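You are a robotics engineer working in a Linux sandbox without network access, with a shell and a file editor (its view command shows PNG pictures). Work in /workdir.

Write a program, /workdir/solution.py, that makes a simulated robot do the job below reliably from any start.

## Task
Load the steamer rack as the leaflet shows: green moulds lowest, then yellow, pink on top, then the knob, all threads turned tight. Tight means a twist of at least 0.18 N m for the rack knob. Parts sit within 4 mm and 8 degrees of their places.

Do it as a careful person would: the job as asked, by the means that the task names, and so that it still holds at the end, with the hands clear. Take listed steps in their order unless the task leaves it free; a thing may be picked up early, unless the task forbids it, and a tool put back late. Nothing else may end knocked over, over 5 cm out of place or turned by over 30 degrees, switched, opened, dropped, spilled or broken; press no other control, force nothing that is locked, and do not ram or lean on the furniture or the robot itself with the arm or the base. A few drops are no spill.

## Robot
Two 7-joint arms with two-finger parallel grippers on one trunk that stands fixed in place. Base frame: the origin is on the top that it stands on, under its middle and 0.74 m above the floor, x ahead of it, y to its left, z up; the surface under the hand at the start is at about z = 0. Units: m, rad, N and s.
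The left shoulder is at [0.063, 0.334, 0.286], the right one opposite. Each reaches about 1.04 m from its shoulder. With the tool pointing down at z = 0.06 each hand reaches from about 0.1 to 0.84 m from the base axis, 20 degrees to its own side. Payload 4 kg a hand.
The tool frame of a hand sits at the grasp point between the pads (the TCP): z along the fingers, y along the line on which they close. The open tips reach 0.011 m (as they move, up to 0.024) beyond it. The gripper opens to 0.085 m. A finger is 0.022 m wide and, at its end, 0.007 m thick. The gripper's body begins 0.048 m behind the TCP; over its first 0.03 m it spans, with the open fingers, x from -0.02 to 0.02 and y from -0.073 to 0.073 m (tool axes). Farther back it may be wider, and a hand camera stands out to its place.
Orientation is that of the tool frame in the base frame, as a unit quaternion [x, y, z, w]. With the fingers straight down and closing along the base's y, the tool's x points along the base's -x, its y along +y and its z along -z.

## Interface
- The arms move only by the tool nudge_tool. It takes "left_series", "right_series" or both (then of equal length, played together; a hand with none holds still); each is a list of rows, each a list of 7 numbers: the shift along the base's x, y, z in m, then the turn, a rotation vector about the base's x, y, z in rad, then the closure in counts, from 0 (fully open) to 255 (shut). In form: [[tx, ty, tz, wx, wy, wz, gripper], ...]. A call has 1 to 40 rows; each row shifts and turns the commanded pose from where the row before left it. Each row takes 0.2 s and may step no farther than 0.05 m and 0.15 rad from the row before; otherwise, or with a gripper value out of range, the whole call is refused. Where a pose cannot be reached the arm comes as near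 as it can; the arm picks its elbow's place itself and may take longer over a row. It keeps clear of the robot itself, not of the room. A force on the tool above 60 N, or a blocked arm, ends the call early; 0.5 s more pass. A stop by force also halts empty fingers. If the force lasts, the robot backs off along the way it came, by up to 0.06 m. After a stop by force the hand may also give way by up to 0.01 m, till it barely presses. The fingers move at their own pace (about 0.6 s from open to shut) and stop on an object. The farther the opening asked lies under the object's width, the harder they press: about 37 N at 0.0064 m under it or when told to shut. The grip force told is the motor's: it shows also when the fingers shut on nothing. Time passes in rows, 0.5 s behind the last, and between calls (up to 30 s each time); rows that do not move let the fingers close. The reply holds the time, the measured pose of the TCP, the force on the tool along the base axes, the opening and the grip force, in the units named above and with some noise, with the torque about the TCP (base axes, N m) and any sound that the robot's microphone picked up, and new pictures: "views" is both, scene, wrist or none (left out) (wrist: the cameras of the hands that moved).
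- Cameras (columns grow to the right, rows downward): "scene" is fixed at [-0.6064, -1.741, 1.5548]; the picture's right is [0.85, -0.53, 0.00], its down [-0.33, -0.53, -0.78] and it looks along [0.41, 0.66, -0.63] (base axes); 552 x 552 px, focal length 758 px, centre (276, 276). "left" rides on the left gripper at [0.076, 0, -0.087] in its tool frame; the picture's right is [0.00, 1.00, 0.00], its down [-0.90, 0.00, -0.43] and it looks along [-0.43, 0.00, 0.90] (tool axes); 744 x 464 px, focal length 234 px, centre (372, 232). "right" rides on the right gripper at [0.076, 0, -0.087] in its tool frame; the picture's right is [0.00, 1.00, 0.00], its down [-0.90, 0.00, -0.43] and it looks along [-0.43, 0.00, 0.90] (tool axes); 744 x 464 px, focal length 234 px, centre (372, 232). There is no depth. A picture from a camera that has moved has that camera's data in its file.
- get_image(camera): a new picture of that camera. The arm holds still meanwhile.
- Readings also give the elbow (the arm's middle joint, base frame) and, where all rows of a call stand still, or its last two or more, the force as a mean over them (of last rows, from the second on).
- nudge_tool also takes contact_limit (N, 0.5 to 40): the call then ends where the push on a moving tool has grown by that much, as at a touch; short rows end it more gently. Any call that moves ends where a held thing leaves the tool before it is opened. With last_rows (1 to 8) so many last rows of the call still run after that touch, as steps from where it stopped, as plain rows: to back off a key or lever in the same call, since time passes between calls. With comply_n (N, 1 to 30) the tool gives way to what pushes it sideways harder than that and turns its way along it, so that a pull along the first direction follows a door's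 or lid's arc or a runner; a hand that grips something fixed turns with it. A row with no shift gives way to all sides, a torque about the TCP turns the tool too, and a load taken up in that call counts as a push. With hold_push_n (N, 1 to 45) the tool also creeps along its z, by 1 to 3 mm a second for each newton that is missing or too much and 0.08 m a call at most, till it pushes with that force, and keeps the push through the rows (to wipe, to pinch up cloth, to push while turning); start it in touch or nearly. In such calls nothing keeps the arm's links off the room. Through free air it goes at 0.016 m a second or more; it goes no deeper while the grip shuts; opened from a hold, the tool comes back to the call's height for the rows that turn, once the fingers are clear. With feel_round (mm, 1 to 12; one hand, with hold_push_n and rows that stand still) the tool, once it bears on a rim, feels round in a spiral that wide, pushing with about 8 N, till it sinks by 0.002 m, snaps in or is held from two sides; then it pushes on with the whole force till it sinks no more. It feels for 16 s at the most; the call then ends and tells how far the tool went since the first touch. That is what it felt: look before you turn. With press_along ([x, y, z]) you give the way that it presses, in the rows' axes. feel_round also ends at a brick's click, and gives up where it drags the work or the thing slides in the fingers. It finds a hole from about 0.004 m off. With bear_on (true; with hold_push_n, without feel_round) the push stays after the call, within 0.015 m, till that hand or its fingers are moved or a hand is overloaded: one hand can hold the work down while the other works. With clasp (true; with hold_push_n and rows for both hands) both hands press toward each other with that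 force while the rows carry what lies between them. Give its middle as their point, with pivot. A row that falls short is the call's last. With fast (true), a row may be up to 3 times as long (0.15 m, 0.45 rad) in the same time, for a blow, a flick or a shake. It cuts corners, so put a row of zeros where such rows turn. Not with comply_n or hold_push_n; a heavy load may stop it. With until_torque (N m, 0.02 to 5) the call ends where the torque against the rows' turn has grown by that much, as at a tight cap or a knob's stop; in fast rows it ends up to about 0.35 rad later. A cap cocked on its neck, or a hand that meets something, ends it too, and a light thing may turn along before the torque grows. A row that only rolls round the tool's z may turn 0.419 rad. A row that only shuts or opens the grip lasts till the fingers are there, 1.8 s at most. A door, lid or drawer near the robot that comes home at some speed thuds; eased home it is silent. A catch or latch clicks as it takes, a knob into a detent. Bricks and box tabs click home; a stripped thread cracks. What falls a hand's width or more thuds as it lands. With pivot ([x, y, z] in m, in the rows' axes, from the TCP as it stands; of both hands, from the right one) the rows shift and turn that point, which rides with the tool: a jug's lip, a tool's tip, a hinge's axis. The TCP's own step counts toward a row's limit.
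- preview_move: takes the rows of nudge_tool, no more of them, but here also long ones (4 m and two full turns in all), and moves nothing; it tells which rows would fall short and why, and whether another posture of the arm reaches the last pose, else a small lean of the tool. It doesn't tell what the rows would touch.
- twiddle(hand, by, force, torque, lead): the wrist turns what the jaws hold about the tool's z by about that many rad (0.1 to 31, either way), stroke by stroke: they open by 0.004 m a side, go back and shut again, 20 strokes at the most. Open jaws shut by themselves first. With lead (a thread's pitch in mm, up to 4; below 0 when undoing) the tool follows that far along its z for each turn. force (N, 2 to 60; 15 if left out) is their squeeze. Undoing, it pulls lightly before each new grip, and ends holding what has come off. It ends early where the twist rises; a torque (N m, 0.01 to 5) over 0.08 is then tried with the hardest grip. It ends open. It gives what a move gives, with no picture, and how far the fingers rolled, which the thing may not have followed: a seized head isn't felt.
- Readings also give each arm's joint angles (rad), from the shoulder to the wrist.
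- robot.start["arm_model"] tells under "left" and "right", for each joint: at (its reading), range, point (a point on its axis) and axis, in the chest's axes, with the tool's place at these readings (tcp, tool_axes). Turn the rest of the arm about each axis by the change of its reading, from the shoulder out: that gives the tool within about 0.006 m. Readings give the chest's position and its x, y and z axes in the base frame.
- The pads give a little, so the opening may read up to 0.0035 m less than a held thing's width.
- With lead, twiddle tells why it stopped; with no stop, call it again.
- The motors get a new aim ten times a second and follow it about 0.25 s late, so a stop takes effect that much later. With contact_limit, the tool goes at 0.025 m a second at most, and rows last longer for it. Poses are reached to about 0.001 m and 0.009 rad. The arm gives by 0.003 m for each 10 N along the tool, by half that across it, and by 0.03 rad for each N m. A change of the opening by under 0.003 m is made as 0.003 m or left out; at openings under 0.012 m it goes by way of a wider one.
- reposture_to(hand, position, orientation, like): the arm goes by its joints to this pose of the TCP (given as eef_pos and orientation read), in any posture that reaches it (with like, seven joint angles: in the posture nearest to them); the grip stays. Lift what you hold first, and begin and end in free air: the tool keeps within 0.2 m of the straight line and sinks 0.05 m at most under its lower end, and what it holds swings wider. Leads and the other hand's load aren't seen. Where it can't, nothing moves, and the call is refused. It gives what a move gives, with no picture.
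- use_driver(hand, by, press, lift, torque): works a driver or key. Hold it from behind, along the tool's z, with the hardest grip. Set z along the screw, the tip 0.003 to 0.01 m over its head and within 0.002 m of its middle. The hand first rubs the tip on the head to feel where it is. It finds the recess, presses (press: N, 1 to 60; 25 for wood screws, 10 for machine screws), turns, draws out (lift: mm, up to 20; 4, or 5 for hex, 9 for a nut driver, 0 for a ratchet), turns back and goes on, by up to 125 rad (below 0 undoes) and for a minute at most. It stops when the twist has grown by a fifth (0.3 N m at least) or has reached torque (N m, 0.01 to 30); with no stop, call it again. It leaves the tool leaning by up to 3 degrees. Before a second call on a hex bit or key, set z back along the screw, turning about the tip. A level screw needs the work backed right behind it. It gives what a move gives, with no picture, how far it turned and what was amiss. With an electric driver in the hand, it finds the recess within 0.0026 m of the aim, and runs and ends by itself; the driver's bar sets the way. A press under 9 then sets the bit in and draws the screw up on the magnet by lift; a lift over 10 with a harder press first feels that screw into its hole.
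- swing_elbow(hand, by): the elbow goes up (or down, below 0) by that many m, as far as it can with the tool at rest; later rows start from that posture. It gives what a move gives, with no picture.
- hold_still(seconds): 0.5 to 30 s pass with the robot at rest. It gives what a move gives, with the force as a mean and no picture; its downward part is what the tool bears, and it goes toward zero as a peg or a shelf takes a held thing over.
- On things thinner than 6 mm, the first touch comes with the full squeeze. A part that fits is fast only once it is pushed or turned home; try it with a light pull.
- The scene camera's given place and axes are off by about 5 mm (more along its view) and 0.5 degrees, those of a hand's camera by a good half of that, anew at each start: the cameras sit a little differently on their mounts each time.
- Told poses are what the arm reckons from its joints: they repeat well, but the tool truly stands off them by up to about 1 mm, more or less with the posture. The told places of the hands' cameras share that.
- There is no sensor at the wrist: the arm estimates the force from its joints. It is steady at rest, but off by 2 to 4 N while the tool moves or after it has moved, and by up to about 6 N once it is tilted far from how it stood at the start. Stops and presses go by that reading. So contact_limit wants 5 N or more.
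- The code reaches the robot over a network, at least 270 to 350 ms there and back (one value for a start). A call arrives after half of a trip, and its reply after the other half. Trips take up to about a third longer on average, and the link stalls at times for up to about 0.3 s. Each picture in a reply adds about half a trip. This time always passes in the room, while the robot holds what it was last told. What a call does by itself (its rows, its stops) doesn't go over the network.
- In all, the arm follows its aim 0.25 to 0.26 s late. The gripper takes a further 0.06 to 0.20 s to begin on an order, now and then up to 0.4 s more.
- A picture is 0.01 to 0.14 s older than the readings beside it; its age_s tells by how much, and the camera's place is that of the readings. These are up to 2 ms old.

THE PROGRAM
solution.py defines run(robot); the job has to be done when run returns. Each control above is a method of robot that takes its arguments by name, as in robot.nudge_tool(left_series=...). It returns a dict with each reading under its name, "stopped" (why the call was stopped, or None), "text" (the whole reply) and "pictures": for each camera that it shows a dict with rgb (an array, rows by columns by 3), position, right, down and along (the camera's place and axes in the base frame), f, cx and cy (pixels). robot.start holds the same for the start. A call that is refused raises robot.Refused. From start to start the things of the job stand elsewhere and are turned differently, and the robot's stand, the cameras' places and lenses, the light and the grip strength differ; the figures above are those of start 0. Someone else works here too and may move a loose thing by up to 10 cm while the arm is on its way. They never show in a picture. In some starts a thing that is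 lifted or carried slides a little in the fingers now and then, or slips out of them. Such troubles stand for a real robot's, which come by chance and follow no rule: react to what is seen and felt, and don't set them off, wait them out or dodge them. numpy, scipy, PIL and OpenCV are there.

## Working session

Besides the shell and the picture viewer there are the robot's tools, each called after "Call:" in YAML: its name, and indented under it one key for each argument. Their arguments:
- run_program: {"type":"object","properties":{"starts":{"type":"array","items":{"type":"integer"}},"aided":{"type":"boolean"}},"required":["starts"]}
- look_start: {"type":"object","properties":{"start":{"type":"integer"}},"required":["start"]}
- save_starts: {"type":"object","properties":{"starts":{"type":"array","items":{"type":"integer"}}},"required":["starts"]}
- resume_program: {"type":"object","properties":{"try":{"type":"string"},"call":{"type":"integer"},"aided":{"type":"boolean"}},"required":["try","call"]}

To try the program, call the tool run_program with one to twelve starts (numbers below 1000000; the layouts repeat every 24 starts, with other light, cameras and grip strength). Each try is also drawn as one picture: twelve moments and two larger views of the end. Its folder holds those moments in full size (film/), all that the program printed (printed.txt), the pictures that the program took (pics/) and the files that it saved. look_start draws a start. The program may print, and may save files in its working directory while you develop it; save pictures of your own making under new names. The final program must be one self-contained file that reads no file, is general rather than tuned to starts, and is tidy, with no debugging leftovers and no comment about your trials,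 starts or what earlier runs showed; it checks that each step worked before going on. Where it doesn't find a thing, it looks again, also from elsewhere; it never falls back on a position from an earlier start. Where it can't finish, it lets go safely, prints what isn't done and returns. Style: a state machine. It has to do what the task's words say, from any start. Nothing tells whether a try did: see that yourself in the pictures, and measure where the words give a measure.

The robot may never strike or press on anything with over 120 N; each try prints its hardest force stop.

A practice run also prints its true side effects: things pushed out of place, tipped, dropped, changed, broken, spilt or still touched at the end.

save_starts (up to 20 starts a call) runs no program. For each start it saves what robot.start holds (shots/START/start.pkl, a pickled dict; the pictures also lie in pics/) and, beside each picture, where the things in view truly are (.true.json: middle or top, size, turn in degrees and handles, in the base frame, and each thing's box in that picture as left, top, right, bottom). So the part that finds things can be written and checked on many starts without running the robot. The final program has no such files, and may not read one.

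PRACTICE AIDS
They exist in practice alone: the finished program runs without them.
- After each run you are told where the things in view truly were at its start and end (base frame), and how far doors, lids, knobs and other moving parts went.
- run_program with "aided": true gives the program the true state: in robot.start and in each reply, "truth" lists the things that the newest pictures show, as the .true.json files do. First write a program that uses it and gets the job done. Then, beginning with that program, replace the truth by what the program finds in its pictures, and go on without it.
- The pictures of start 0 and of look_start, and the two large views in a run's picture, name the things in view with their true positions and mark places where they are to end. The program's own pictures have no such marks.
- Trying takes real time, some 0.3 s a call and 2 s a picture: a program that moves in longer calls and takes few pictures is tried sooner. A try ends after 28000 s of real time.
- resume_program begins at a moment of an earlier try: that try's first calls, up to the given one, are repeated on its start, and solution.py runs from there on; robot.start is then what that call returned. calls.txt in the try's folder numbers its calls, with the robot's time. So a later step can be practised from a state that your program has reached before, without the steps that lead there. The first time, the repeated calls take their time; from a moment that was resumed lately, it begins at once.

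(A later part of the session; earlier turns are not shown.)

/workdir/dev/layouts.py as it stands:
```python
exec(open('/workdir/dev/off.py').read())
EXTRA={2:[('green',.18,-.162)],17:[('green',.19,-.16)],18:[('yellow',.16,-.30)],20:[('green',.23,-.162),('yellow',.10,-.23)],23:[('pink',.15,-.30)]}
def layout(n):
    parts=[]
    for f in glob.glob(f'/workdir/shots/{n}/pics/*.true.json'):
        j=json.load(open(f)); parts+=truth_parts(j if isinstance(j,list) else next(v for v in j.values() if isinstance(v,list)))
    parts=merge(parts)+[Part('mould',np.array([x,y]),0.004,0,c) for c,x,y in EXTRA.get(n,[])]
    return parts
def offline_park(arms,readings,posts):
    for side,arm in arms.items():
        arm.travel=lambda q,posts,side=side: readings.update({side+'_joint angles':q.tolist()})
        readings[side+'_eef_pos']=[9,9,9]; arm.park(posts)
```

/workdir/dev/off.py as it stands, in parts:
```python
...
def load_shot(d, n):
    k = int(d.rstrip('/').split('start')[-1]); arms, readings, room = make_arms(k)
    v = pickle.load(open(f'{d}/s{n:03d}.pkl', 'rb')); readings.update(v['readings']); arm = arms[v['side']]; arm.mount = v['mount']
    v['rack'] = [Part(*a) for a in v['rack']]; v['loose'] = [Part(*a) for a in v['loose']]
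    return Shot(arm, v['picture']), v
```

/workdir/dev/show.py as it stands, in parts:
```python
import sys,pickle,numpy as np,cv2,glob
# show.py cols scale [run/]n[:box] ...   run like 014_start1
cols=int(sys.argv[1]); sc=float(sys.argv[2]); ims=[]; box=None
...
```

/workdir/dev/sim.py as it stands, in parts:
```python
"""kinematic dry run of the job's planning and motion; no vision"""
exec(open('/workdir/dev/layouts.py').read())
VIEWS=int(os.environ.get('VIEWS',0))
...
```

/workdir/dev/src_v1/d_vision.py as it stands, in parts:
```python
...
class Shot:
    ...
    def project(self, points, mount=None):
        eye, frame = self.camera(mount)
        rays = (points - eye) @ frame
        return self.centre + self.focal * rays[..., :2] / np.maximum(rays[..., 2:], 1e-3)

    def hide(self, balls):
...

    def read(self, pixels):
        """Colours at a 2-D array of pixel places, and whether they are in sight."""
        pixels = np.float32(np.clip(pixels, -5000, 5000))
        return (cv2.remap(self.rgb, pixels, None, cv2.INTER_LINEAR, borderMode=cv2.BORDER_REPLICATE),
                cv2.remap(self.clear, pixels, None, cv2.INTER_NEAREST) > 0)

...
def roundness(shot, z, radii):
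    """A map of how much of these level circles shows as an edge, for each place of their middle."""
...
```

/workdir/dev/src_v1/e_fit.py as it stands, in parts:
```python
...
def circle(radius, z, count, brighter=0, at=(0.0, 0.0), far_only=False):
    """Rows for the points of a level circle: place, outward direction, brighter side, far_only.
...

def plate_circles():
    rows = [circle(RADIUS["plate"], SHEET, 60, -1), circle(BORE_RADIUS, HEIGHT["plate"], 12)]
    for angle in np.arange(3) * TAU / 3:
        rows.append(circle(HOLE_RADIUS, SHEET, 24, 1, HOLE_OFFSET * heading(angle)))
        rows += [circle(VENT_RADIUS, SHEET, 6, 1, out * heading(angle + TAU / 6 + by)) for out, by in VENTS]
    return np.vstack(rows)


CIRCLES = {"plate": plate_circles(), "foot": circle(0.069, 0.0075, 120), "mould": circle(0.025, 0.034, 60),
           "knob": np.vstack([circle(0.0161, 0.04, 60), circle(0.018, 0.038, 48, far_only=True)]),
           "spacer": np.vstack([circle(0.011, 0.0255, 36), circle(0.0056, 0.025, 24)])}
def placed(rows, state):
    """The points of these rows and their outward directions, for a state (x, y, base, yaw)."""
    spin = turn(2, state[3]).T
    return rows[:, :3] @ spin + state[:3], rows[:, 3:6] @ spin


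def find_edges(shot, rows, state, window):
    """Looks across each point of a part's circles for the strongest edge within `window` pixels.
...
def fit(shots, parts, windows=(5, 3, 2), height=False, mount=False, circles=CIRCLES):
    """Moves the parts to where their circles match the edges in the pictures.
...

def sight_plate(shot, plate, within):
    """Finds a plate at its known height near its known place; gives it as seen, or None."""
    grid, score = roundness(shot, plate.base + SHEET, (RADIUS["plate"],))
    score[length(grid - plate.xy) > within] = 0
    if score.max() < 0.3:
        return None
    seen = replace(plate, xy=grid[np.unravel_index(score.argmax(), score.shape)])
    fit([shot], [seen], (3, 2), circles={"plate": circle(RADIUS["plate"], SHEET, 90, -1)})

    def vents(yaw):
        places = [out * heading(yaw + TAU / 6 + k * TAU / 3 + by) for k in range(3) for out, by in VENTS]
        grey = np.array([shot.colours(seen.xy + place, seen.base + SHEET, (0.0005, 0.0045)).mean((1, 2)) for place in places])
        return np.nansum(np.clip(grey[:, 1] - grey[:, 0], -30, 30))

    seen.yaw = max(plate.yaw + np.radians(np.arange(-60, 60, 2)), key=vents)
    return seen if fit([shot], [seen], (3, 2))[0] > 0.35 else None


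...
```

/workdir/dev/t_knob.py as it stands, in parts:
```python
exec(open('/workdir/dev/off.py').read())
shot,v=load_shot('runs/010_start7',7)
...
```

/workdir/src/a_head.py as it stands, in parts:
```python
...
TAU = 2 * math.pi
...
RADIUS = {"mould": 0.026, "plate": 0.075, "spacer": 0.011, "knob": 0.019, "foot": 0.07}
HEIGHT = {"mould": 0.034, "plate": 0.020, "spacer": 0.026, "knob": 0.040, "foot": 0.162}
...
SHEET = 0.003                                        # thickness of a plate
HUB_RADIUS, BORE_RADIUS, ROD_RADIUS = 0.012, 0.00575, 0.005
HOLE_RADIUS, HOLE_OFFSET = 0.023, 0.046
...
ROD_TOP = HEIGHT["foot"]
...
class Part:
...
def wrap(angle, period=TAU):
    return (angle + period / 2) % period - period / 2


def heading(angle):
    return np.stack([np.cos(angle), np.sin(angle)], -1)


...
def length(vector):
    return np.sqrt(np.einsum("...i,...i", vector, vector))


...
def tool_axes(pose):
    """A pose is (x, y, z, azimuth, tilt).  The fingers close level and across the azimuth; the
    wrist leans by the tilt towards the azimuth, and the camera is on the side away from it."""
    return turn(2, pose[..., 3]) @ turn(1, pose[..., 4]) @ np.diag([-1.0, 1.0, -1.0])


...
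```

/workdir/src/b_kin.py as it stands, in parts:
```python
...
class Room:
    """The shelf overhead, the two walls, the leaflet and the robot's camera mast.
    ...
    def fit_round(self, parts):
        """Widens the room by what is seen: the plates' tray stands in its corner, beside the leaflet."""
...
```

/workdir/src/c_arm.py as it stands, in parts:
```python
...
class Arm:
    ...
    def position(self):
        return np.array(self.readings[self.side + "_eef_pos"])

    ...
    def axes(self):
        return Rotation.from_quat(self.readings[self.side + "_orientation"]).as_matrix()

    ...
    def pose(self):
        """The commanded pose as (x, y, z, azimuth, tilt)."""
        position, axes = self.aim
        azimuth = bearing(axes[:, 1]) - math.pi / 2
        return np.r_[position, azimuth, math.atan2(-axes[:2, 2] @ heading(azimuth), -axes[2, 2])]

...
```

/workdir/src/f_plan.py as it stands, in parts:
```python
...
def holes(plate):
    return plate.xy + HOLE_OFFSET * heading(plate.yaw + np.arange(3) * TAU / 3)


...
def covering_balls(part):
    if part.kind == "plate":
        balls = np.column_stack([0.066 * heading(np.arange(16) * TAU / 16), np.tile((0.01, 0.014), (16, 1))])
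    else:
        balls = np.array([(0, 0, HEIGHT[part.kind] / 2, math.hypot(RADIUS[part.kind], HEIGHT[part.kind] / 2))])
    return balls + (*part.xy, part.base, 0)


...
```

View /workdir/pics/z.png

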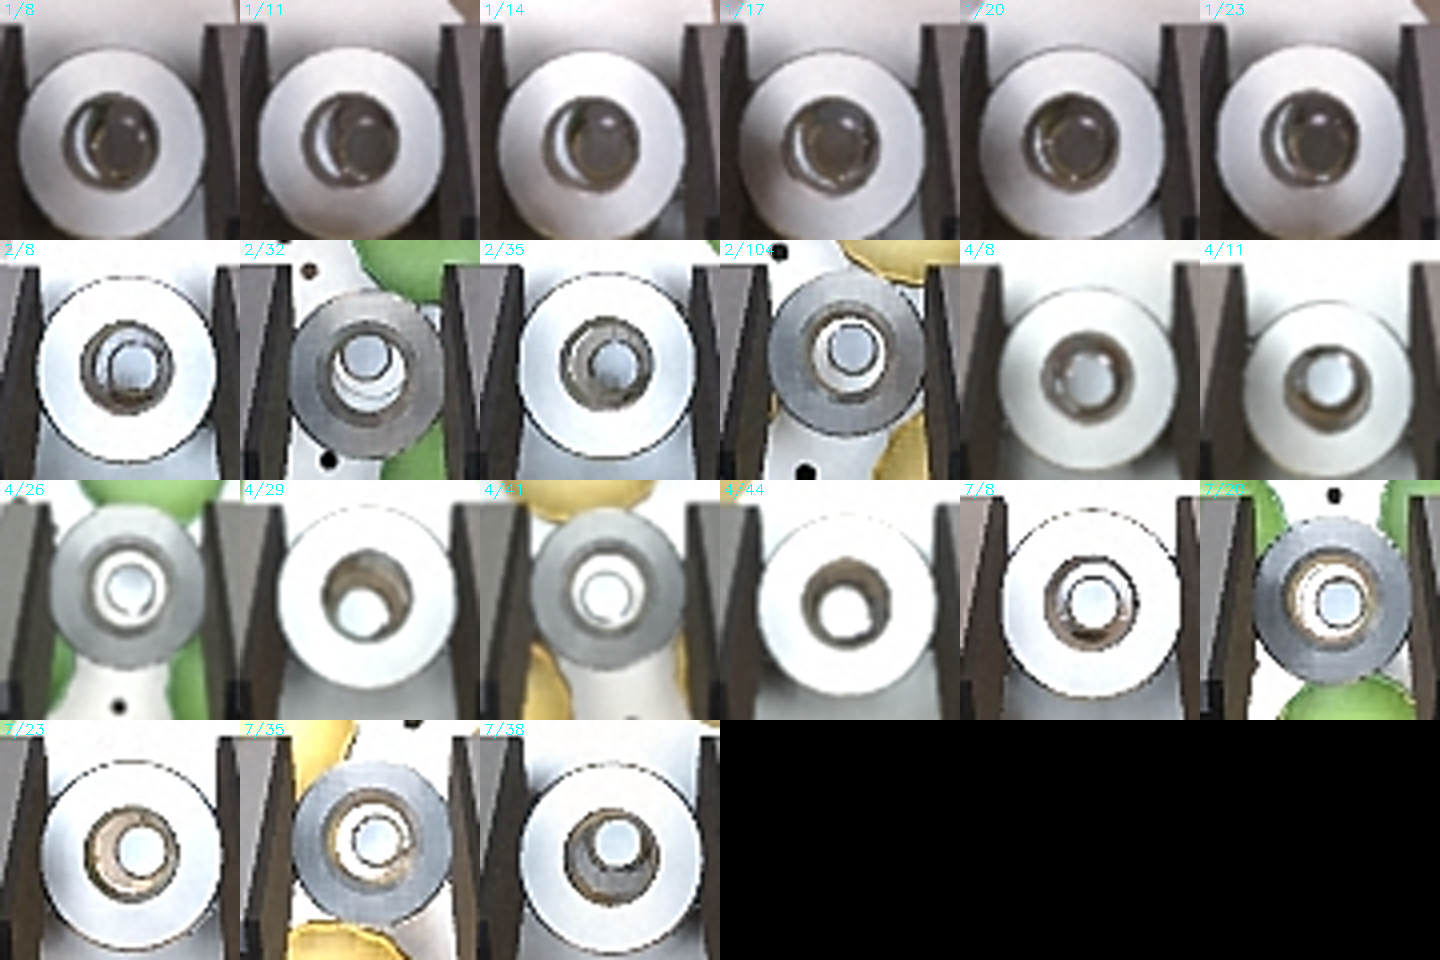

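```bash
cd /workdir; export OMP_NUM_THREADS=1; cat > dev/t_rod.py <<'E'
exec(open('/workdir/dev/off.py').read())
CASES=[('014_start1',n) for n in(8,11,14,17,20,23,26,29,32)]+[('014_start2',n) for n in(8,32,35,104)]+[('014_start4',n) for n in(8,11,26,29,41,44)]+[('014_start7',n) for n in(8,20,23,35,38,50)]+[('014_start2',9),('014_start4',12),('014_start4',45),('014_start7',9),('014_start2',33)]
ims=[]
for d,n in CASES:
    shot,v=load_shot('runs/'+d,n); xy=v['foot']; within=0.0035
    steps = np.arange(-within, within, 0.0001)
    places = np.dstack(np.meshgrid(xy[0] + steps, xy[1] + steps)).reshape(-1, 1, 2)
    around = heading(np.arange(24) * TAU / 24)
    g=lambda r: shot.read(shot.project(np.dstack([places + r * around, np.full((len(places), 24), ROD_TOP)])))[0]
    a,b,c,e=g(.0015),g(.0028),g(.0044),g(.0052)
    s=np.tanh(length(c-b)/25).mean(1)-np.tanh(length(b-a)/25).mean(1)
    far=length(places[:,0]-places[s.argmax(),0])>0.0015
    p=places[s.argmax(),0]
    tr=[t for t in v['truth'] if t['name'].endswith('foot')]
    print(d,n,f"{s.max():.2f} ({s[far].max():.2f}) {((p-xy)*1000).round(1)}", ((p-tr[0]['centre'][:2])*1000).round(1) if tr else '')
    px=shot.project(np.r_[p,ROD_TOP]); x0,y0=np.int32(px)-25; im=cv2.resize(np.asarray(v['picture']['rgb'])[y0:y0+50,x0:x0+50,::-1],None,fx=5,fy=5,interpolation=cv2.INTER_CUBIC)
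    for u in around: 
        q=(shot.project(np.r_[p+.0038*u,ROD_TOP])-(x0,y0)+.5)*5; cv2.circle(im,tuple(np.int32(q).tolist()),1,(0,0,255),-1)
    cv2.putText(im,f'{d[-1]}/{n} {s.max():.2f}',(3,14),0,.5,(255,255,0)); ims.append(im)
cv2.imwrite('pics/z.png',np.vstack([np.hstack(ims[i:i+6]) for i in range(0,len(ims),6)]))
E
rm -f pics/z.png; python3 dev/t_rod.py
```

```text
014_start1 8 0.56 (0.42) [2.2 0.4] [ 0.4 -0.6]
014_start1 11 0.57 (0.46) [2.  1.1] [0.2 0.1]
014_start1 14 0.43 (0.40) [-2.5 -2.7] [-4.3 -3.7]
014_start1 17 0.57 (0.44) [1.8 0. ] [-0. -1.]
014_start1 20 0.51 (0.46) [2.1 0.6] [ 0.3 -0.4]
014_start1 23 0.57 (0.50) [2.1 0.1] [ 0.3 -0.9]
014_start1 26 0.51 (0.49) [1.2 1.4] [-0.6  0.4]
014_start1 29 0.51 (0.40) [1.9 0.2] [ 0.1 -0.8]
014_start1 32 0.73 (0.44) [1.9 0.4] [ 0.1 -0.6]
014_start2 8 0.55 (0.35) [0.3 1. ] [ 1.2 -0.4]
014_start2 32 0.75 (0.36) [ 0.1 -0.3] [ 1.7 -0.7]
014_start2 35 0.48 (0.38) [0.4 0.4] [ 1.4 -0.6]
014_start2 104 0.74 (0.38) [-0.4  0.3] [ 1.6 -1.1]
014_start4 8 0.63 (0.35) [0.5 0.2] [-1.8 -1.4]
014_start4 11 0.69 (0.30) [0.8 0.4] [-1.5 -1.2]
014_start4 26 0.58 (0.41) [ 1.2 -1.1] [-1.2 -2. ]
014_start4 29 0.79 (0.36) [0.1 0. ] [-1.3 -2. ]
014_start4 41 0.78 (0.47) [ 0.2 -0.7] [-1.2 -2.2]
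014_start4 44 0.91 (0.40) [-0.2  0.5] [-1.3 -1.8]
014_start7 8 0.88 (0.32) [-0.5  0.7] [-0.2  1.2]
014_start7 20 0.72 (0.32) [-0.4 -0.7] [-0.3  0.8]
014_start7 23 0.85 (0.30) [ 0.1 -0.2] [0.  0.8]
014_start7 35 0.80 (0.31) [-0.2 -0.2] [0.1 0.7]
014_start7 38 0.78 (0.34) [-0.4  0.4] [-0.2  0.9]
014_start7 50 0.96 (0.35) [-0.6  0.6] [-0.6  1. ]
014_start2 9 0.91 (0.46) [-0.4 -0.5] [ 1.2 -0.9]
014_start4 12 0.82 (0.33) [ 0.8 -0.7] [-1.6 -1.6]
014_start4 45 0.91 (0.34) [ 0.1 -0.8] [-1.2 -1.9]
014_start7 9 0.90 (0.32) [-0.5 -0.3] [-0.4  1.2]
014_start2 33 0.94 (0.37) [ 0.8 -0.5] [ 1.8 -1.5]
```

View /workdir/pics/z.png

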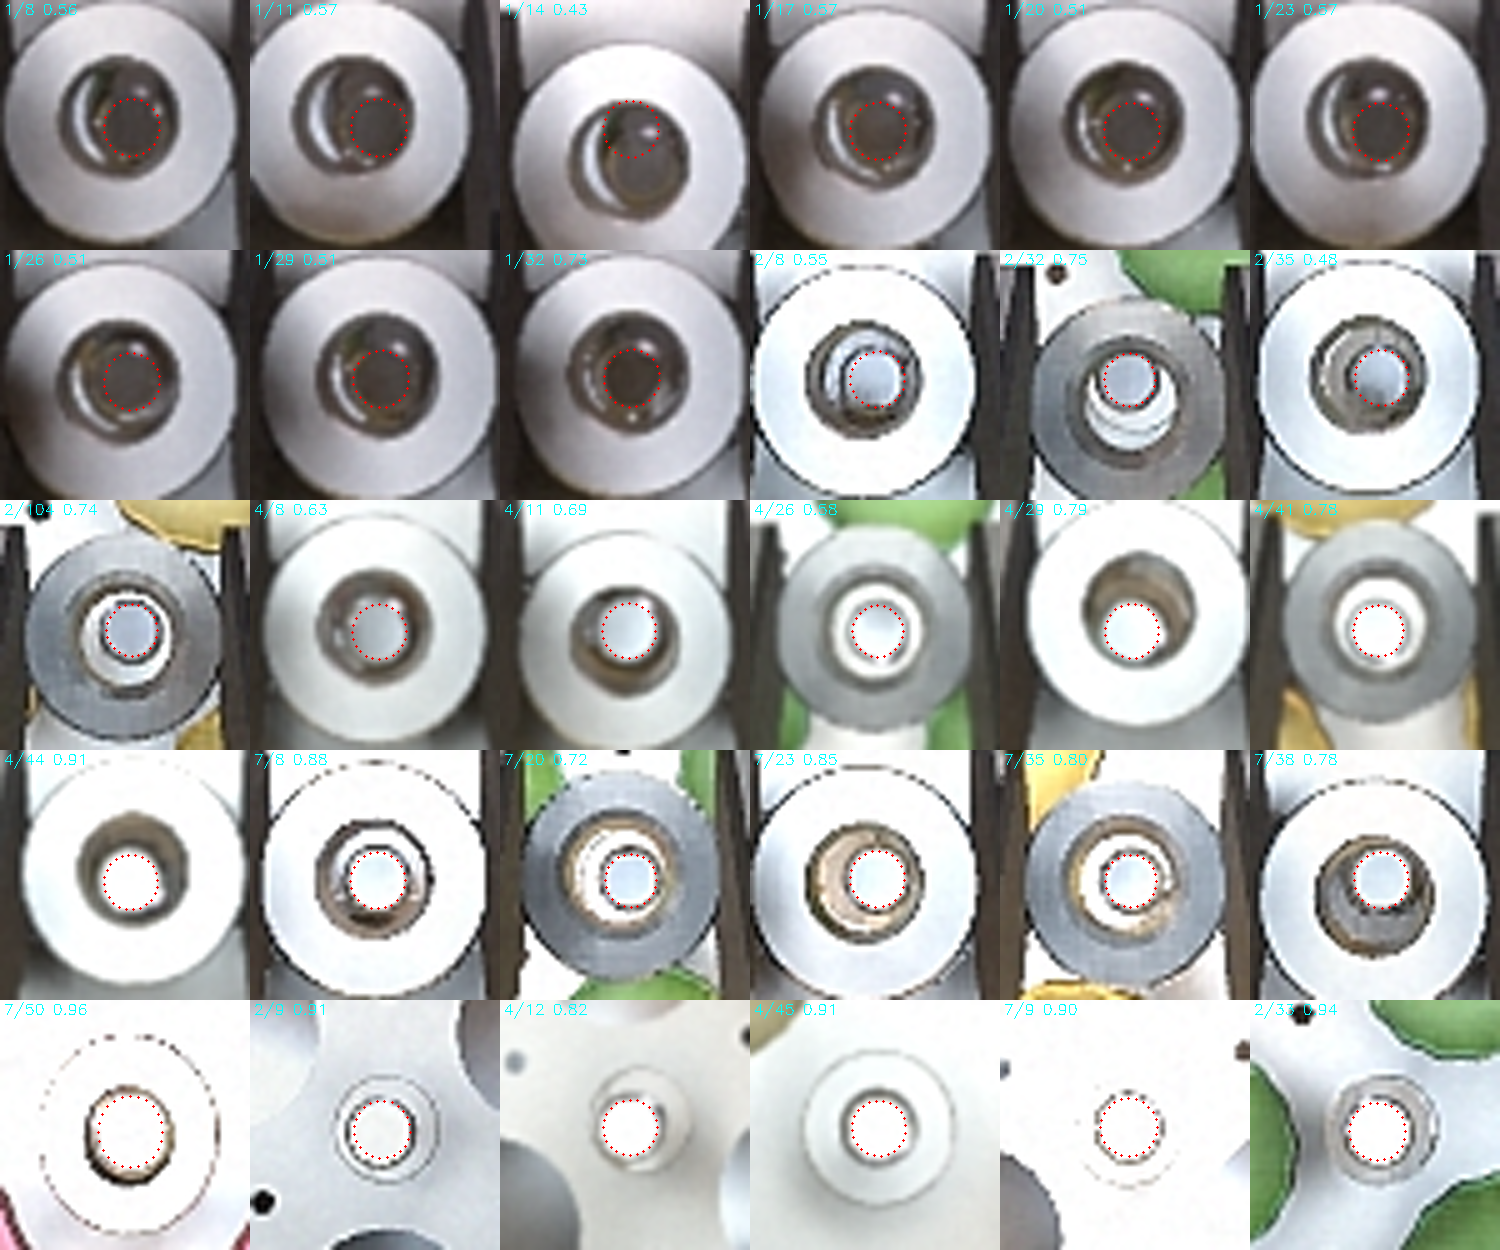

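```bash
cd /workdir; export OMP_NUM_THREADS=1; cat > dev/t_yaw.py <<'E'
exec(open('/workdir/dev/off.py').read())
def contrast(shot, rows, state, d=0.002):
    points, outward = placed(rows, state)
    rgb, seen = shot.read(shot.project(points[:, None] + np.array([[-d], [d]]) * outward[:, None]))
    diff=rgb[:,1]-rgb[:,0]
    return np.tanh(length(diff)/50)[seen.all(1)].mean(), np.tanh(diff.mean(1)/30)[seen.all(1)].mean()
rows=CIRCLES['plate'][72:]
for d in ['014_start2','014_start4','014_start7']:
  for f in sorted(glob.glob(f'runs/{d}/s[0-9]*.pkl')):
    n=int(f[-7:-4]); shot,v=load_shot('runs/'+d,n)
    if not(v['state']=='check' or v['state']=='align' and v['move']['part'][0]=='mould'): continue
    plate=[p for p in v['rack'] if p.kind=='plate'][-1]
    if v['state']=='align':
        g=v['move']['goal']; shot.hide(covering_balls(Part('mould',g[1],shot.arm.position[2]-0.04)))
    tr=[t for t in v['truth'] if t['name'].endswith('plate') and abs(t['centre'][2]-plate.base-.01)<.01 and length(np.array(t['centre'][:2])-plate.xy)<.01]
    ty=math.radians(tr[0]['yaw']+90) if tr else plate.yaw
    grid, score = roundness(shot, plate.base + SHEET, (RADIUS["plate"],)); score[length(grid - plate.xy) > .006] = 0
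    seen = replace(plate, xy=grid[np.unravel_index(score.argmax(), score.shape)])
    m0=fit([shot], [seen], (3, 2), circles={"plate": circle(RADIUS["plate"], SHEET, 90, -1)})[0]
    ys=np.radians(np.arange(-60,60,1.5)); c=np.array([contrast(shot,rows,(*seen.xy,seen.base,ty+y)) for y in ys]); c=np.c_[c,c.sum(1)]
    out=[]
    for k in range(3):
        b=c[:,k].argmax(); far=np.abs(wrap(ys-ys[b],TAU/3))>.15; out.append(f'{np.degrees(ys[b]):5.1f} {c[b,k]:.2f}/{c[far,k].max():.2f}')
    seen.yaw=ty+ys[c[:,2].argmax()]; m=fit([shot],[seen],(3,2))[0]
    print(d[-1],n,v['state'][0],len(v['rack']),'T' if tr else '-',f'rim {score.max():.2f} {m0:.2f}',' | '.join(out),f' m {m:.2f} dy {np.degrees(seen.yaw-ty):.1f} prior {np.degrees(wrap(plate.yaw-ty,TAU/3)):.1f}')
E
python3 dev/t_yaw.py; cat /tmp/all.txt
```

```text
2 9 c 1 T rim 0.81 0.87   1.5 0.91/0.44 |   1.5 0.81/0.18 |   1.5 1.72/0.58  m 0.81 dy 0.1 prior 0.0
2 11 a 1 T rim 0.70 0.85   1.5 0.95/0.45 |  -1.5 0.92/0.23 |   1.5 1.86/0.63  m 0.82 dy 0.0 prior 34.4
2 12 c 2 T rim 0.89 0.95   0.0 0.94/0.48 |   0.0 0.79/0.16 |   0.0 1.73/0.56  m 0.71 dy -0.6 prior -3.0
2 14 a 2 T rim 0.75 0.96   0.0 0.94/0.51 |   0.0 0.78/0.16 |   0.0 1.73/0.62  m 0.76 dy 0.4 prior -0.7
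2 15 c 3 T rim 0.90 0.91  -1.5 0.93/0.51 |  -1.5 0.70/0.16 |  -1.5 1.63/0.66  m 0.70 dy -0.1 prior 0.4
2 17 a 3 T rim 0.88 0.83  -1.5 0.89/0.51 |  -1.5 0.64/0.20 |  -1.5 1.53/0.65  m 0.65 dy -0.3 prior -0.1
2 18 c 4 T rim 0.86 0.81   0.0 0.86/0.55 |  -1.5 0.51/0.19 |  -1.5 1.37/0.71  m 0.57 dy -0.0 prior 0.7
2 33 c 5 T rim 0.74 0.84   1.5 0.87/0.53 |   1.5 0.55/0.27 |   1.5 1.42/0.79  m 0.60 dy 0.1 prior -0.1
2 36 c 6 T rim 0.86 0.89   0.0 1.00/0.46 |   0.0 1.00/0.28 |   0.0 1.99/0.74  m 0.91 dy 0.5 prior -0.9
2 38 a 6 T rim 0.82 0.95   1.5 0.97/0.45 |   1.5 0.94/0.14 |   1.5 1.90/0.55  m 0.87 dy 0.4 prior 0.5
2 39 c 7 T rim 0.93 0.89   0.0 0.96/0.50 |  -1.5 0.83/0.13 |  -1.5 1.79/0.58  m 0.72 dy -0.9 prior -0.7
2 41 a 7 T rim 0.62 0.60   0.0 0.84/0.48 |   0.0 0.76/0.21 |   0.0 1.60/0.65  m 0.57 dy -1.0 prior -0.9
2 42 c 8 T rim 0.86 0.80  -1.5 0.89/0.53 |  -1.5 0.64/0.11 |  -1.5 1.54/0.63  m 0.67 dy 0.1 prior 0.1
2 44 a 8 T rim 0.91 0.89   0.0 0.90/0.53 |  -1.5 0.52/0.20 |  -1.5 1.42/0.71  m 0.69 dy 0.1 prior 0.1
2 45 c 9 T rim 0.89 0.88   0.0 0.90/0.57 |  -1.5 0.36/0.25 |  -1.5 1.24/0.82  m 0.62 dy 0.1 prior 0.1
2 105 c 10 T rim 0.83 0.81  -1.5 0.90/0.55 |  -1.5 0.52/0.20 |  -1.5 1.42/0.73  m 0.69 dy -0.4 prior 0.1
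4 12 c 1 T rim 0.79 0.91   0.0 0.97/0.43 |   0.0 0.91/0.21 |   0.0 1.88/0.61  m 0.78 dy -0.4 prior 9.0
4 14 a 1 T rim 0.77 0.90   0.0 0.85/0.44 |   1.5 0.74/0.19 |   1.5 1.57/0.59  m 0.76 dy -0.2 prior -0.3
4 17 a 1 T rim 0.75 0.81   0.0 0.84/0.44 |   0.0 0.73/0.20 |   0.0 1.58/0.62  m 0.73 dy -0.3 prior -0.2
4 18 c 2 T rim 0.96 0.89  -1.5 0.89/0.46 |  -1.5 0.79/0.16 |  -1.5 1.67/0.58  m 0.71 dy -0.3 prior -0.3
4 20 a 2 T rim 0.85 0.80  -1.5 0.87/0.43 |   0.0 0.72/0.19 |   0.0 1.58/0.55  m 0.69 dy -0.1 prior -0.3
4 21 c 3 T rim 0.87 0.80  -1.5 0.86/0.45 |   0.0 0.66/0.16 |   0.0 1.52/0.52  m 0.66 dy -0.1 prior -0.3
4 23 a 3 T rim 0.53 0.63  -1.5 0.78/0.63 |  -1.5 0.47/0.41 |  -1.5 1.26/1.00  m 0.51 dy -0.1 prior -0.2
4 24 c 4 T rim 0.87 0.79   0.0 0.88/0.53 |   0.0 0.66/0.16 |   0.0 1.54/0.69  m 0.62 dy -0.3 prior -0.1
4 27 c 5 T rim 0.77 0.84   1.5 0.88/0.52 |  -1.5 0.65/0.22 |   0.0 1.53/0.71  m 0.57 dy -0.5 prior -0.6
4 30 c 6 T rim 0.91 0.83   1.5 0.99/0.47 |   0.0 0.98/0.26 |   0.0 1.96/0.71  m 0.84 dy 0.0 prior -4.4
4 32 a 6 T rim 0.83 0.88   0.0 0.99/0.46 |   0.0 0.97/0.18 |   0.0 1.95/0.58  m 0.86 dy -0.0 prior -35.9
4 33 c 7 T rim 0.93 0.86   1.5 0.93/0.47 |   1.5 0.79/0.13 |   1.5 1.72/0.53  m 0.76 dy 0.1 prior -0.0
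4 35 a 7 T rim 0.70 0.75   0.0 0.94/0.55 |  -1.5 0.82/0.30 |  -1.5 1.75/0.80  m 0.67 dy -0.4 prior 0.1
4 36 c 8 T rim 0.82 0.70  -1.5 0.86/0.52 |  -1.5 0.61/0.13 |  -1.5 1.48/0.65  m 0.61 dy -0.7 prior -0.4
4 38 a 8 T rim 0.50 0.73   0.0 0.88/0.47 |  -1.5 0.73/0.22 |  -1.5 1.59/0.61  m 0.68 dy -0.7 prior -0.7
4 39 c 9 T rim 0.79 0.81  -1.5 0.74/0.47 |  -1.5 0.43/0.15 |  -1.5 1.17/0.59  m 0.54 dy -0.4 prior -0.6
4 42 c 10 T rim 0.86 0.86   0.0 0.88/0.54 |   0.0 0.54/0.26 |   0.0 1.42/0.80  m 0.61 dy -0.4 prior -0.4
4 45 c 11 T rim 0.88 0.81   1.5 0.99/0.46 |   1.5 0.99/0.23 |   1.5 1.98/0.65  m 0.84 dy 0.4 prior 0.6
7 9 c 1 T rim 0.71 0.95   0.0 0.83/0.32 |   0.0 0.82/0.19 |   0.0 1.64/0.49  m 0.81 dy 0.5 prior -3.0
7 11 a 1 T rim 0.80 0.97   1.5 0.91/0.41 |   0.0 0.86/0.21 |   0.0 1.77/0.59  m 0.80 dy 0.4 prior 0.5
7 12 c 2 T rim 0.91 0.94   0.0 0.90/0.43 |   0.0 0.78/0.18 |   0.0 1.68/0.54  m 0.78 dy 0.3 prior 0.4
7 14 a 2 T rim 0.85 0.85   0.0 0.89/0.50 |   1.5 0.67/0.16 |   0.0 1.55/0.57  m 0.76 dy 0.6 prior 0.4
7 15 c 3 T rim 0.89 0.90  -1.5 0.84/0.44 |   1.5 0.64/0.21 |   1.5 1.48/0.65  m 0.68 dy -0.5 prior -0.4
7 17 a 3 T rim 0.90 0.87   1.5 0.88/0.50 |   1.5 0.63/0.20 |   1.5 1.50/0.68  m 0.66 dy -0.4 prior -0.5
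7 18 c 4 T rim 0.89 0.77   1.5 0.86/0.52 |   1.5 0.50/0.21 |   1.5 1.36/0.73  m 0.62 dy -0.2 prior -0.5
7 21 c 5 T rim 0.70 0.77  -1.5 0.83/0.52 |  -1.5 0.49/0.17 |  -1.5 1.32/0.65  m 0.55 dy -0.1 prior -0.2
7 24 c 6 T rim 0.86 0.90   0.0 0.94/0.42 |   0.0 0.93/0.25 |   0.0 1.87/0.66  m 0.87 dy -0.2 prior -1.1
7 26 a 6 T rim 0.85 0.97   0.0 0.96/0.39 |   0.0 0.96/0.17 |   0.0 1.92/0.53  m 0.88 dy -0.3 prior -0.2
7 27 c 7 T rim 0.92 0.92   0.0 0.92/0.43 |   0.0 0.78/0.14 |   0.0 1.69/0.52  m 0.78 dy -0.3 prior -0.3
7 29 a 7 T rim 0.62 0.62  -1.5 0.87/0.51 |  -1.5 0.77/0.25 |  -1.5 1.65/0.76  m 0.63 dy -0.8 prior -0.4
7 30 c 8 T rim 0.79 0.82   0.0 0.86/0.48 |  -1.5 0.57/0.14 |  -1.5 1.42/0.58  m 0.65 dy -0.2 prior 5.2
7 32 a 8 T rim 0.89 0.90  -1.5 0.90/0.48 |   1.5 0.57/0.17 |   1.5 1.46/0.64  m 0.65 dy -0.1 prior -0.3
7 33 c 9 T rim 0.88 0.86  -1.5 0.87/0.51 |   1.5 0.34/0.22 |  -1.5 1.20/0.73  m 0.61 dy -0.1 prior -0.1
7 36 c 10 T rim 0.81 0.78  -1.5 0.83/0.55 |  -1.5 0.28/0.27 |  -1.5 1.11/0.80  m 0.61 dy -0.1 prior -0.1
7 39 c 11 T rim 0.86 0.90  -1.5 0.98/0.41 |  -1.5 0.98/0.22 |  -1.5 1.96/0.57  m 0.90 dy -0.3 prior -0.2
7 41 a 11 T rim 0.71 0.98  -1.5 0.97/0.47 |  -1.5 0.97/0.18 |  -1.5 1.94/0.54  m 0.93 dy -0.2 prior -0.2
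7 42 c 12 T rim 0.83 0.85  -1.5 0.93/0.43 |   1.5 0.76/0.14 |   1.5 1.68/0.56  m 0.79 dy -0.2 prior -0.1
7 44 a 12 T rim 0.89 0.93   0.0 0.92/0.44 |  -1.5 0.70/0.15 |  -1.5 1.62/0.54  m 0.79 dy -0.3 prior -0.2
7 45 c 13 T rim 0.88 0.93  -1.5 0.88/0.45 |  -1.5 0.51/0.12 |  -1.5 1.39/0.51  m 0.72 dy -0.3 prior -0.3
7 47 a 13 T rim 0.81 0.78   1.5 0.91/0.56 |   1.5 0.74/0.28 |   1.5 1.65/0.84  m 0.78 dy -0.2 prior -0.3
7 48 c 14 T rim 0.82 0.86  -1.5 0.83/0.57 |   1.5 0.46/0.23 |   1.5 1.29/0.81  m 0.64 dy -0.2 prior -0.2
7 51 c 15 T rim 0.85 0.88  -1.5 0.74/0.47 |  -1.5 0.30/0.23 |  -1.5 1.04/0.68  m 0.53 dy -0.1 prior 5.8
7 cpu25 t386 sw13 survey0s pL0.6 mR0.5 mR0.2 mR0.4 sL1.1 pL1.1 mR0.6 mR0.2 mR0.3 sL0.8 pL0.6 mR0.4 mR0.3 mR0.3 kL0.4
5 cpu28 t381 sw13 survey0s pL0.5 mR0.9 mR0.4 mR0.3 sL0.8 pL0.5 mR0.8 mR0.3 mR0.3 sL0.7 pL0.7 mR0.8 mR0.2 mR0.2 kL0.4
8 cpu19 t407 sw21 survey0s pL0.8 mR0.4 mR0.2 mR0.4 sL1.2 pL0.9 mR0.9 mR0.2 mR0.3 sL1.3 pL0.6 mR0.4 mR0.3 mR0.3 kL0.3
9 cpu29 t434 sw30 survey0s pL1.1 mR0.6 mR0.3 mR0.6 sL2.0 pL1.3 mR0.7 mR0.3 mR0.8 sL0.7 pL0.9 mR0.8 mR0.2 mR0.7 kL0.5
12 cpu22 t425 sw23 survey0s pL0.5 mR0.3 mR0.3 mR0.4 sL1.0 pL0.9 mR1.5 mR0.3 mR0.3 sL1.3 pL1.3 mR0.5 mR0.3 mR0.3 kL0.7
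11 cpu39 t388 sw12 survey0s pL1.0 mR0.9(14s) mR0.4 mR1.1 sL0.9 pL1.0 mR0.3 mR0.3 mR0.4 sL1.0 pR0.7 mR0.4 mR0.3 mR0.3 kL0.8
13 cpu33 t405 sw28 survey0s pL1.4 mR0.4 mR0.3 mR0.6 sL2.0 pL1.2 mR0.7 mR0.2 mR0.4 sL1.3 pL3.1 mR0.7 mR0.3 FAIL pink mould no way was found to bring a pink mould to the rack l[-2.5 -0.1 -2.5  2.1 -0.1  1.  -0.3] r[-2.4  0.8 -1.8  2.1  0.8  1.3  0.7]
14 cpu28 t394 sw18 survey0s pL0.6 mR0.3 mR0.3 mR0.4 sL1.1 pL1.0 mR0.6 mR0.2 mR0.3 sL0.9 pL1.3 mR0.6 mR0.3 mR0.3 kL0.5
```

```bash
cd /workdir; export OMP_NUM_THREADS=1; python3 - <<'E'
s=open('src/e_fit.py').read()
i=s.index('def sight_plate')
s=s[:i]+'''def contrast(shot, rows, state):
    """How much brighter it is outside a part's circles than inside, and how unlike; up to 2."""
    points, outward = placed(rows, state)
    rgb, seen = shot.read(shot.project(points[:, None] + np.array([[-0.002], [0.002]]) * outward[:, None]))
    step = (rgb[:, 1] - rgb[:, 0])[seen.all(1)]
    return np.sum(np.tanh(length(step) / 50) + np.tanh(step.mean(1) / 30)) / max(len(step), 20)


def sight_plate(shot, plate, within):
    """Finds a plate at its known height near its known place; gives it as seen, or None."""
    grid, score = roundness(shot, plate.base + SHEET, (RADIUS["plate"],))
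    score[length(grid - plate.xy) > within] = 0
    if score.max() < 0.3:
        return None
    seen = replace(plate, xy=grid[np.unravel_index(score.argmax(), score.shape)])
    fit([shot], [seen], (3, 2), circles=RIMS)
    seen.yaw = max(plate.yaw + np.radians(np.arange(-60, 60, 1.5)),
                   key=lambda yaw: contrast(shot, PLATE_OPENINGS, (*seen.xy, seen.base, yaw)))
    return seen if fit([shot], [seen], (3, 2))[0] > 0.35 else None


def sight_rod(shot, xy):
    """The middle of the rod's tip near a place, and how plainly it shows (up to 1).

    From above it is an even disc, dark or bright, in a ring of another shade."""
    steps = np.arange(-0.003, 0.003, 0.0001)
    places = np.dstack(np.meshgrid(xy[0] + steps, xy[1] + steps, ROD_TOP)).reshape(-1, 1, 3)
    around = np.column_stack([heading(np.arange(24) * TAU / 24), np.zeros(24)])
    core, disc, ring = (shot.read(shot.project(places + radius * around))[0] for radius in (0.0015, 0.0028, 0.0044))
    score = (np.tanh(length(ring - disc) / 25) - np.tanh(length(disc - core) / 25)).mean(1)
    best = (score - (length(places[:, 0, :2] - xy) / 0.008) ** 2).argmax()
    return places[best, 0, :2], score[best]


'''
s=s.replace('''def plate_circles():
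    rows = [circle(RADIUS["plate"], SHEET, 60, -1), circle(BORE_RADIUS, HEIGHT["plate"], 12)]
    for''','''def plate_openings():
    rows = []
    for''')
s=s.replace('''CIRCLES = {"plate": plate_circles(), "foot": circle(0.069, 0.0075, 120), "mould": circle(0.025, 0.034, 60),
''','''PLATE_OPENINGS = plate_openings()
RIMS = {"plate": circle(RADIUS["plate"], SHEET, 120, -1), "foot": circle(0.069, 0.0075, 120)}
CIRCLES = {"plate": np.vstack([RIMS["plate"][::2], circle(BORE_RADIUS, HEIGHT["plate"], 12), PLATE_OPENINGS]),
           "foot": RIMS["foot"], "mould": circle(0.025, 0.034, 60),
''')
open('src/e_fit.py','w').write(s)
s=open('src/d_vision.py').read()
s=s.replace('''    def read(self, pixels):''','''    def hide_part(self, part):
        """Leaves out what a part covers; one can still look through a plate's holes."""
        if part.kind != "plate":
            return self.hide(covering_balls(part))
        around, sheet = heading(np.arange(36) * TAU / 36), np.zeros_like(self.clear)
        for xy, radius, solid in [(part.xy, RADIUS["plate"], 1), *((xy, HOLE_RADIUS, 0) for xy in holes(part))]:
            rim = self.project(np.column_stack([xy + radius * around, np.full(36, part.base + SHEET)]))
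            cv2.fillConvexPoly(sheet, np.int32(np.clip(np.round(rim), -5000, 5000)), solid)
        self.clear[cv2.dilate(sheet, np.ones((3, 3), np.uint8)) > 0] = 0

    def read(self, pixels):''')
open('src/d_vision.py','w').write(s)
E
cat > dev/t_rim.py <<'E'
exec(open('/workdir/dev/off.py').read())
CASES=[('014_start1',n) for n in(8,11,14,17)]+[('014_start2',n) for n in(8,32,35,104)]+[('014_start4',n) for n in(8,11,26,29,41,44)]+[('014_start7',n) for n in(8,20,23,35,38,50)]
rng=np.random.default_rng(0)
for d,n in CASES:
    shot,v=load_shot('runs/'+d,n); xy=v['foot']; arm=shot.arm; p=Part(*v['move']['part']); pick=v['move']['pick']
    hold=(np.r_[p.xy,p.base]-pick[:3])@tool_axes(pick); arm.aim=arm.position,arm.axes; pl=arm.position+arm.axes@hold
    held=replace(p,xy=pl[:2],base=pl[2],yaw=p.yaw+wrap(arm.pose[3]-pick[3])); m=fit([shot],[held],(9,5,3,2),height=p.kind=='plate')[0]
    rod,sc=sight_rod(shot,xy)
    shot.hide_part(held); under=([q for q in v['rack'] if q.kind=='plate'] or [Part('foot',xy)])[-1]
    def rim(at):
        u=replace(under,xy=at); m=fit([shot],[u],(3,2),circles=RIMS)[0]; return m,u.xy,find_edges(shot,RIMS[u.kind],(*u.xy,u.base,0),2)[-1]
    m1,at,cnt=rim(xy); fs=[rim(xy+rng.uniform(.01,.1)*heading(rng.uniform(0,TAU)))[0] for _ in range(30)]
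    fr=[sight_rod(shot,xy+rng.uniform(.008,.1)*heading(rng.uniform(0,TAU)))[1] for _ in range(30)]
    print(d[-1],n,p.kind,f'held {m:.2f} rod {sc:.2f} {((rod-xy)*1000).round(1)} rim {m1:.2f} n{cnt} {((at-xy)*1000).round(1)} false {np.sort(fs)[-3:]} {np.sort(fr)[-2:]}')
E
python3 dev/t_rim.py; tail -n +9 /tmp/all.txt
```

```text
1 8 plate held 0.80 rod 0.56 [2.  0.3] rim 0.73 n30 [ 1.2 -1.1] false [0.323 0.333 0.4  ] [0.389 0.42 ]
1 11 plate held 0.80 rod 0.57 [1.8 1. ] rim 0.63 n29 [ 0.7 -1. ] false [0.333 0.345 0.4  ] [0.471 0.5  ]
1 14 plate held 0.85 rod 0.37 [1.4 0.7] rim 0.76 n30 [ 0.9 -1. ] false [0.226 0.382 0.407] [0.403 0.411]
1 17 plate held 0.81 rod 0.57 [1.8 0. ] rim 0.65 n33 [2. 0.] false [0.324 0.452 0.464] [0.394 0.394]
2 8 plate held 0.94 rod 0.54 [0.2 0.6] rim 0.78 n36 [1.3 0.7] false [0.367 0.407 0.429] [0.394 0.416]
2 32 spacer held 0.43 rod 0.75 [ 0.1 -0.3] rim 0.87 n78 [-0.2 -0. ] false [0.227 0.359 0.442] [0.486 0.492]
2 35 plate held 0.92 rod 0.48 [0.3 0.3] rim 0.59 n46 [0.3 0.7] false [0.3   0.341 0.343] [0.532 0.547]
2 104 spacer held 0.60 rod 0.74 [-0.4  0.3] rim 0.88 n77 [-0.4 -0.1] false [0.16  0.167 0.25 ] [0.347 0.371]
4 8 plate held 0.80 rod 0.63 [0.5 0.2] rim 0.62 n16 [0.6 0.1] false [0.208 0.417 0.583] [0.465 0.479]
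4 11 plate held 0.78 rod 0.69 [0.7 0.3] rim 0.62 n16 [0.4 0.7] false [0.167 0.167 0.185] [0.412 0.422]
4 26 spacer held 0.57 rod 0.58 [ 1.1 -1.1] rim 0.82 n78 [ 1.4 -1.3] false [0.176 0.188 0.243] [0.416 0.418]
4 29 plate held 0.78 rod 0.79 [0.1 0. ] rim 0.72 n50 [-0.3  0.1] false [0.234 0.255 0.265] [0.418 0.487]
4 41 spacer held 0.51 rod 0.78 [ 0.2 -0.7] rim 0.91 n77 [ 1.  -0.5] false [0.187 0.203 0.25 ] [0.446 0.546]
4 44 plate held 0.85 rod 0.91 [-0.2  0.5] rim 0.67 n47 [0.5 0.6] false [0.167 0.239 0.25 ] [0.472 0.472]
7 8 plate held 0.87 rod 0.88 [-0.5  0.6] rim 0.54 n14 [0.1 0.7] false [0.241 0.36  0.5  ] [0.55  0.553]
7 20 spacer held 0.55 rod 0.72 [-0.4 -0.6] rim 0.82 n79 [ 0.3 -0.5] false [0.227 0.28  0.296] [0.559 0.703]
7 23 plate held 0.85 rod 0.85 [ 0.1 -0.2] rim 0.65 n54 [ 0.9 -0.3] false [0.22  0.241 0.292] [0.468 0.493]
7 35 spacer held 0.58 rod 0.80 [-0.2 -0.2] rim 0.84 n77 [-0.1 -0.4] false [0.211 0.236 0.237] [0.354 0.373]
7 38 plate held 0.88 rod 0.78 [-0.4  0.4] rim 0.76 n38 [-0.2  0. ] false [0.296 0.333 0.343] [0.531 0.544]
7 50 knob held 0.89 rod 0.96 [-0.6  0.6] rim 0.78 n95 [-0.6  0.1] false [0.104 0.148 0.153] [0.376 0.392]
16 cpu47 t421 sw20 survey0s pL0.5 mR0.6 mR0.4 mR1.3 sL0.9 pL0.9 mR0.5 mR0.3 mR0.6 sL1.0 pR1.0 mR0.7 mR0.3 mR0.7 kL0.4
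```

```bash
cd /workdir; export OMP_NUM_THREADS=1; cat > /tmp/lay.py <<'E'
exec(open('/workdir/dev/layouts.py').read())
ims=[]
for n in range(24):
    im=np.full((330,260,3),255,np.uint8); P=lambda xy:(int((xy[0]+.15)*330),int((.4-xy[1])*330))
    parts=layout(n); room=Room(); room.fit_round(parts)
    for xy,r in(((.063,.334),.05),((.063,-.334),.05),((0,0),.06)): cv2.circle(im,P(xy),int(r*330),(90,90,90),-1)
    cv2.line(im,P((room.shelf_front,.4)),P((room.shelf_front,-.6)),(200,200,200))
    cv2.line(im,P((room.leaflet_front,room.leaflet_side)),P((room.leaflet_front,-.6)),(200,0,0))
    for p in parts: cv2.circle(im,P(p.xy),int(RADIUS[p.kind]*330),{'green':(0,160,0),'yellow':(0,200,230),'pink':(180,105,255)}.get(p.colour,{'knob':(0,0,200),'foot':(200,100,0)}.get(p.kind,(0,0,0))),-1 if p.kind not in('plate','foot') else 1)
    cv2.putText(im,str(n),(3,20),0,.7,(0,0,0),2); cv2.rectangle(im,(0,0),(259,329),(0,0,0)); ims.append(im)
cv2.imwrite('pics/z.png',np.vstack([np.hstack(ims[i:i+6]) for i in range(0,24,6)]))
E
rm -f pics/z.png; python3 /tmp/lay.py; tail -n +10 /tmp/all.txt
```

```text
(no output)
```

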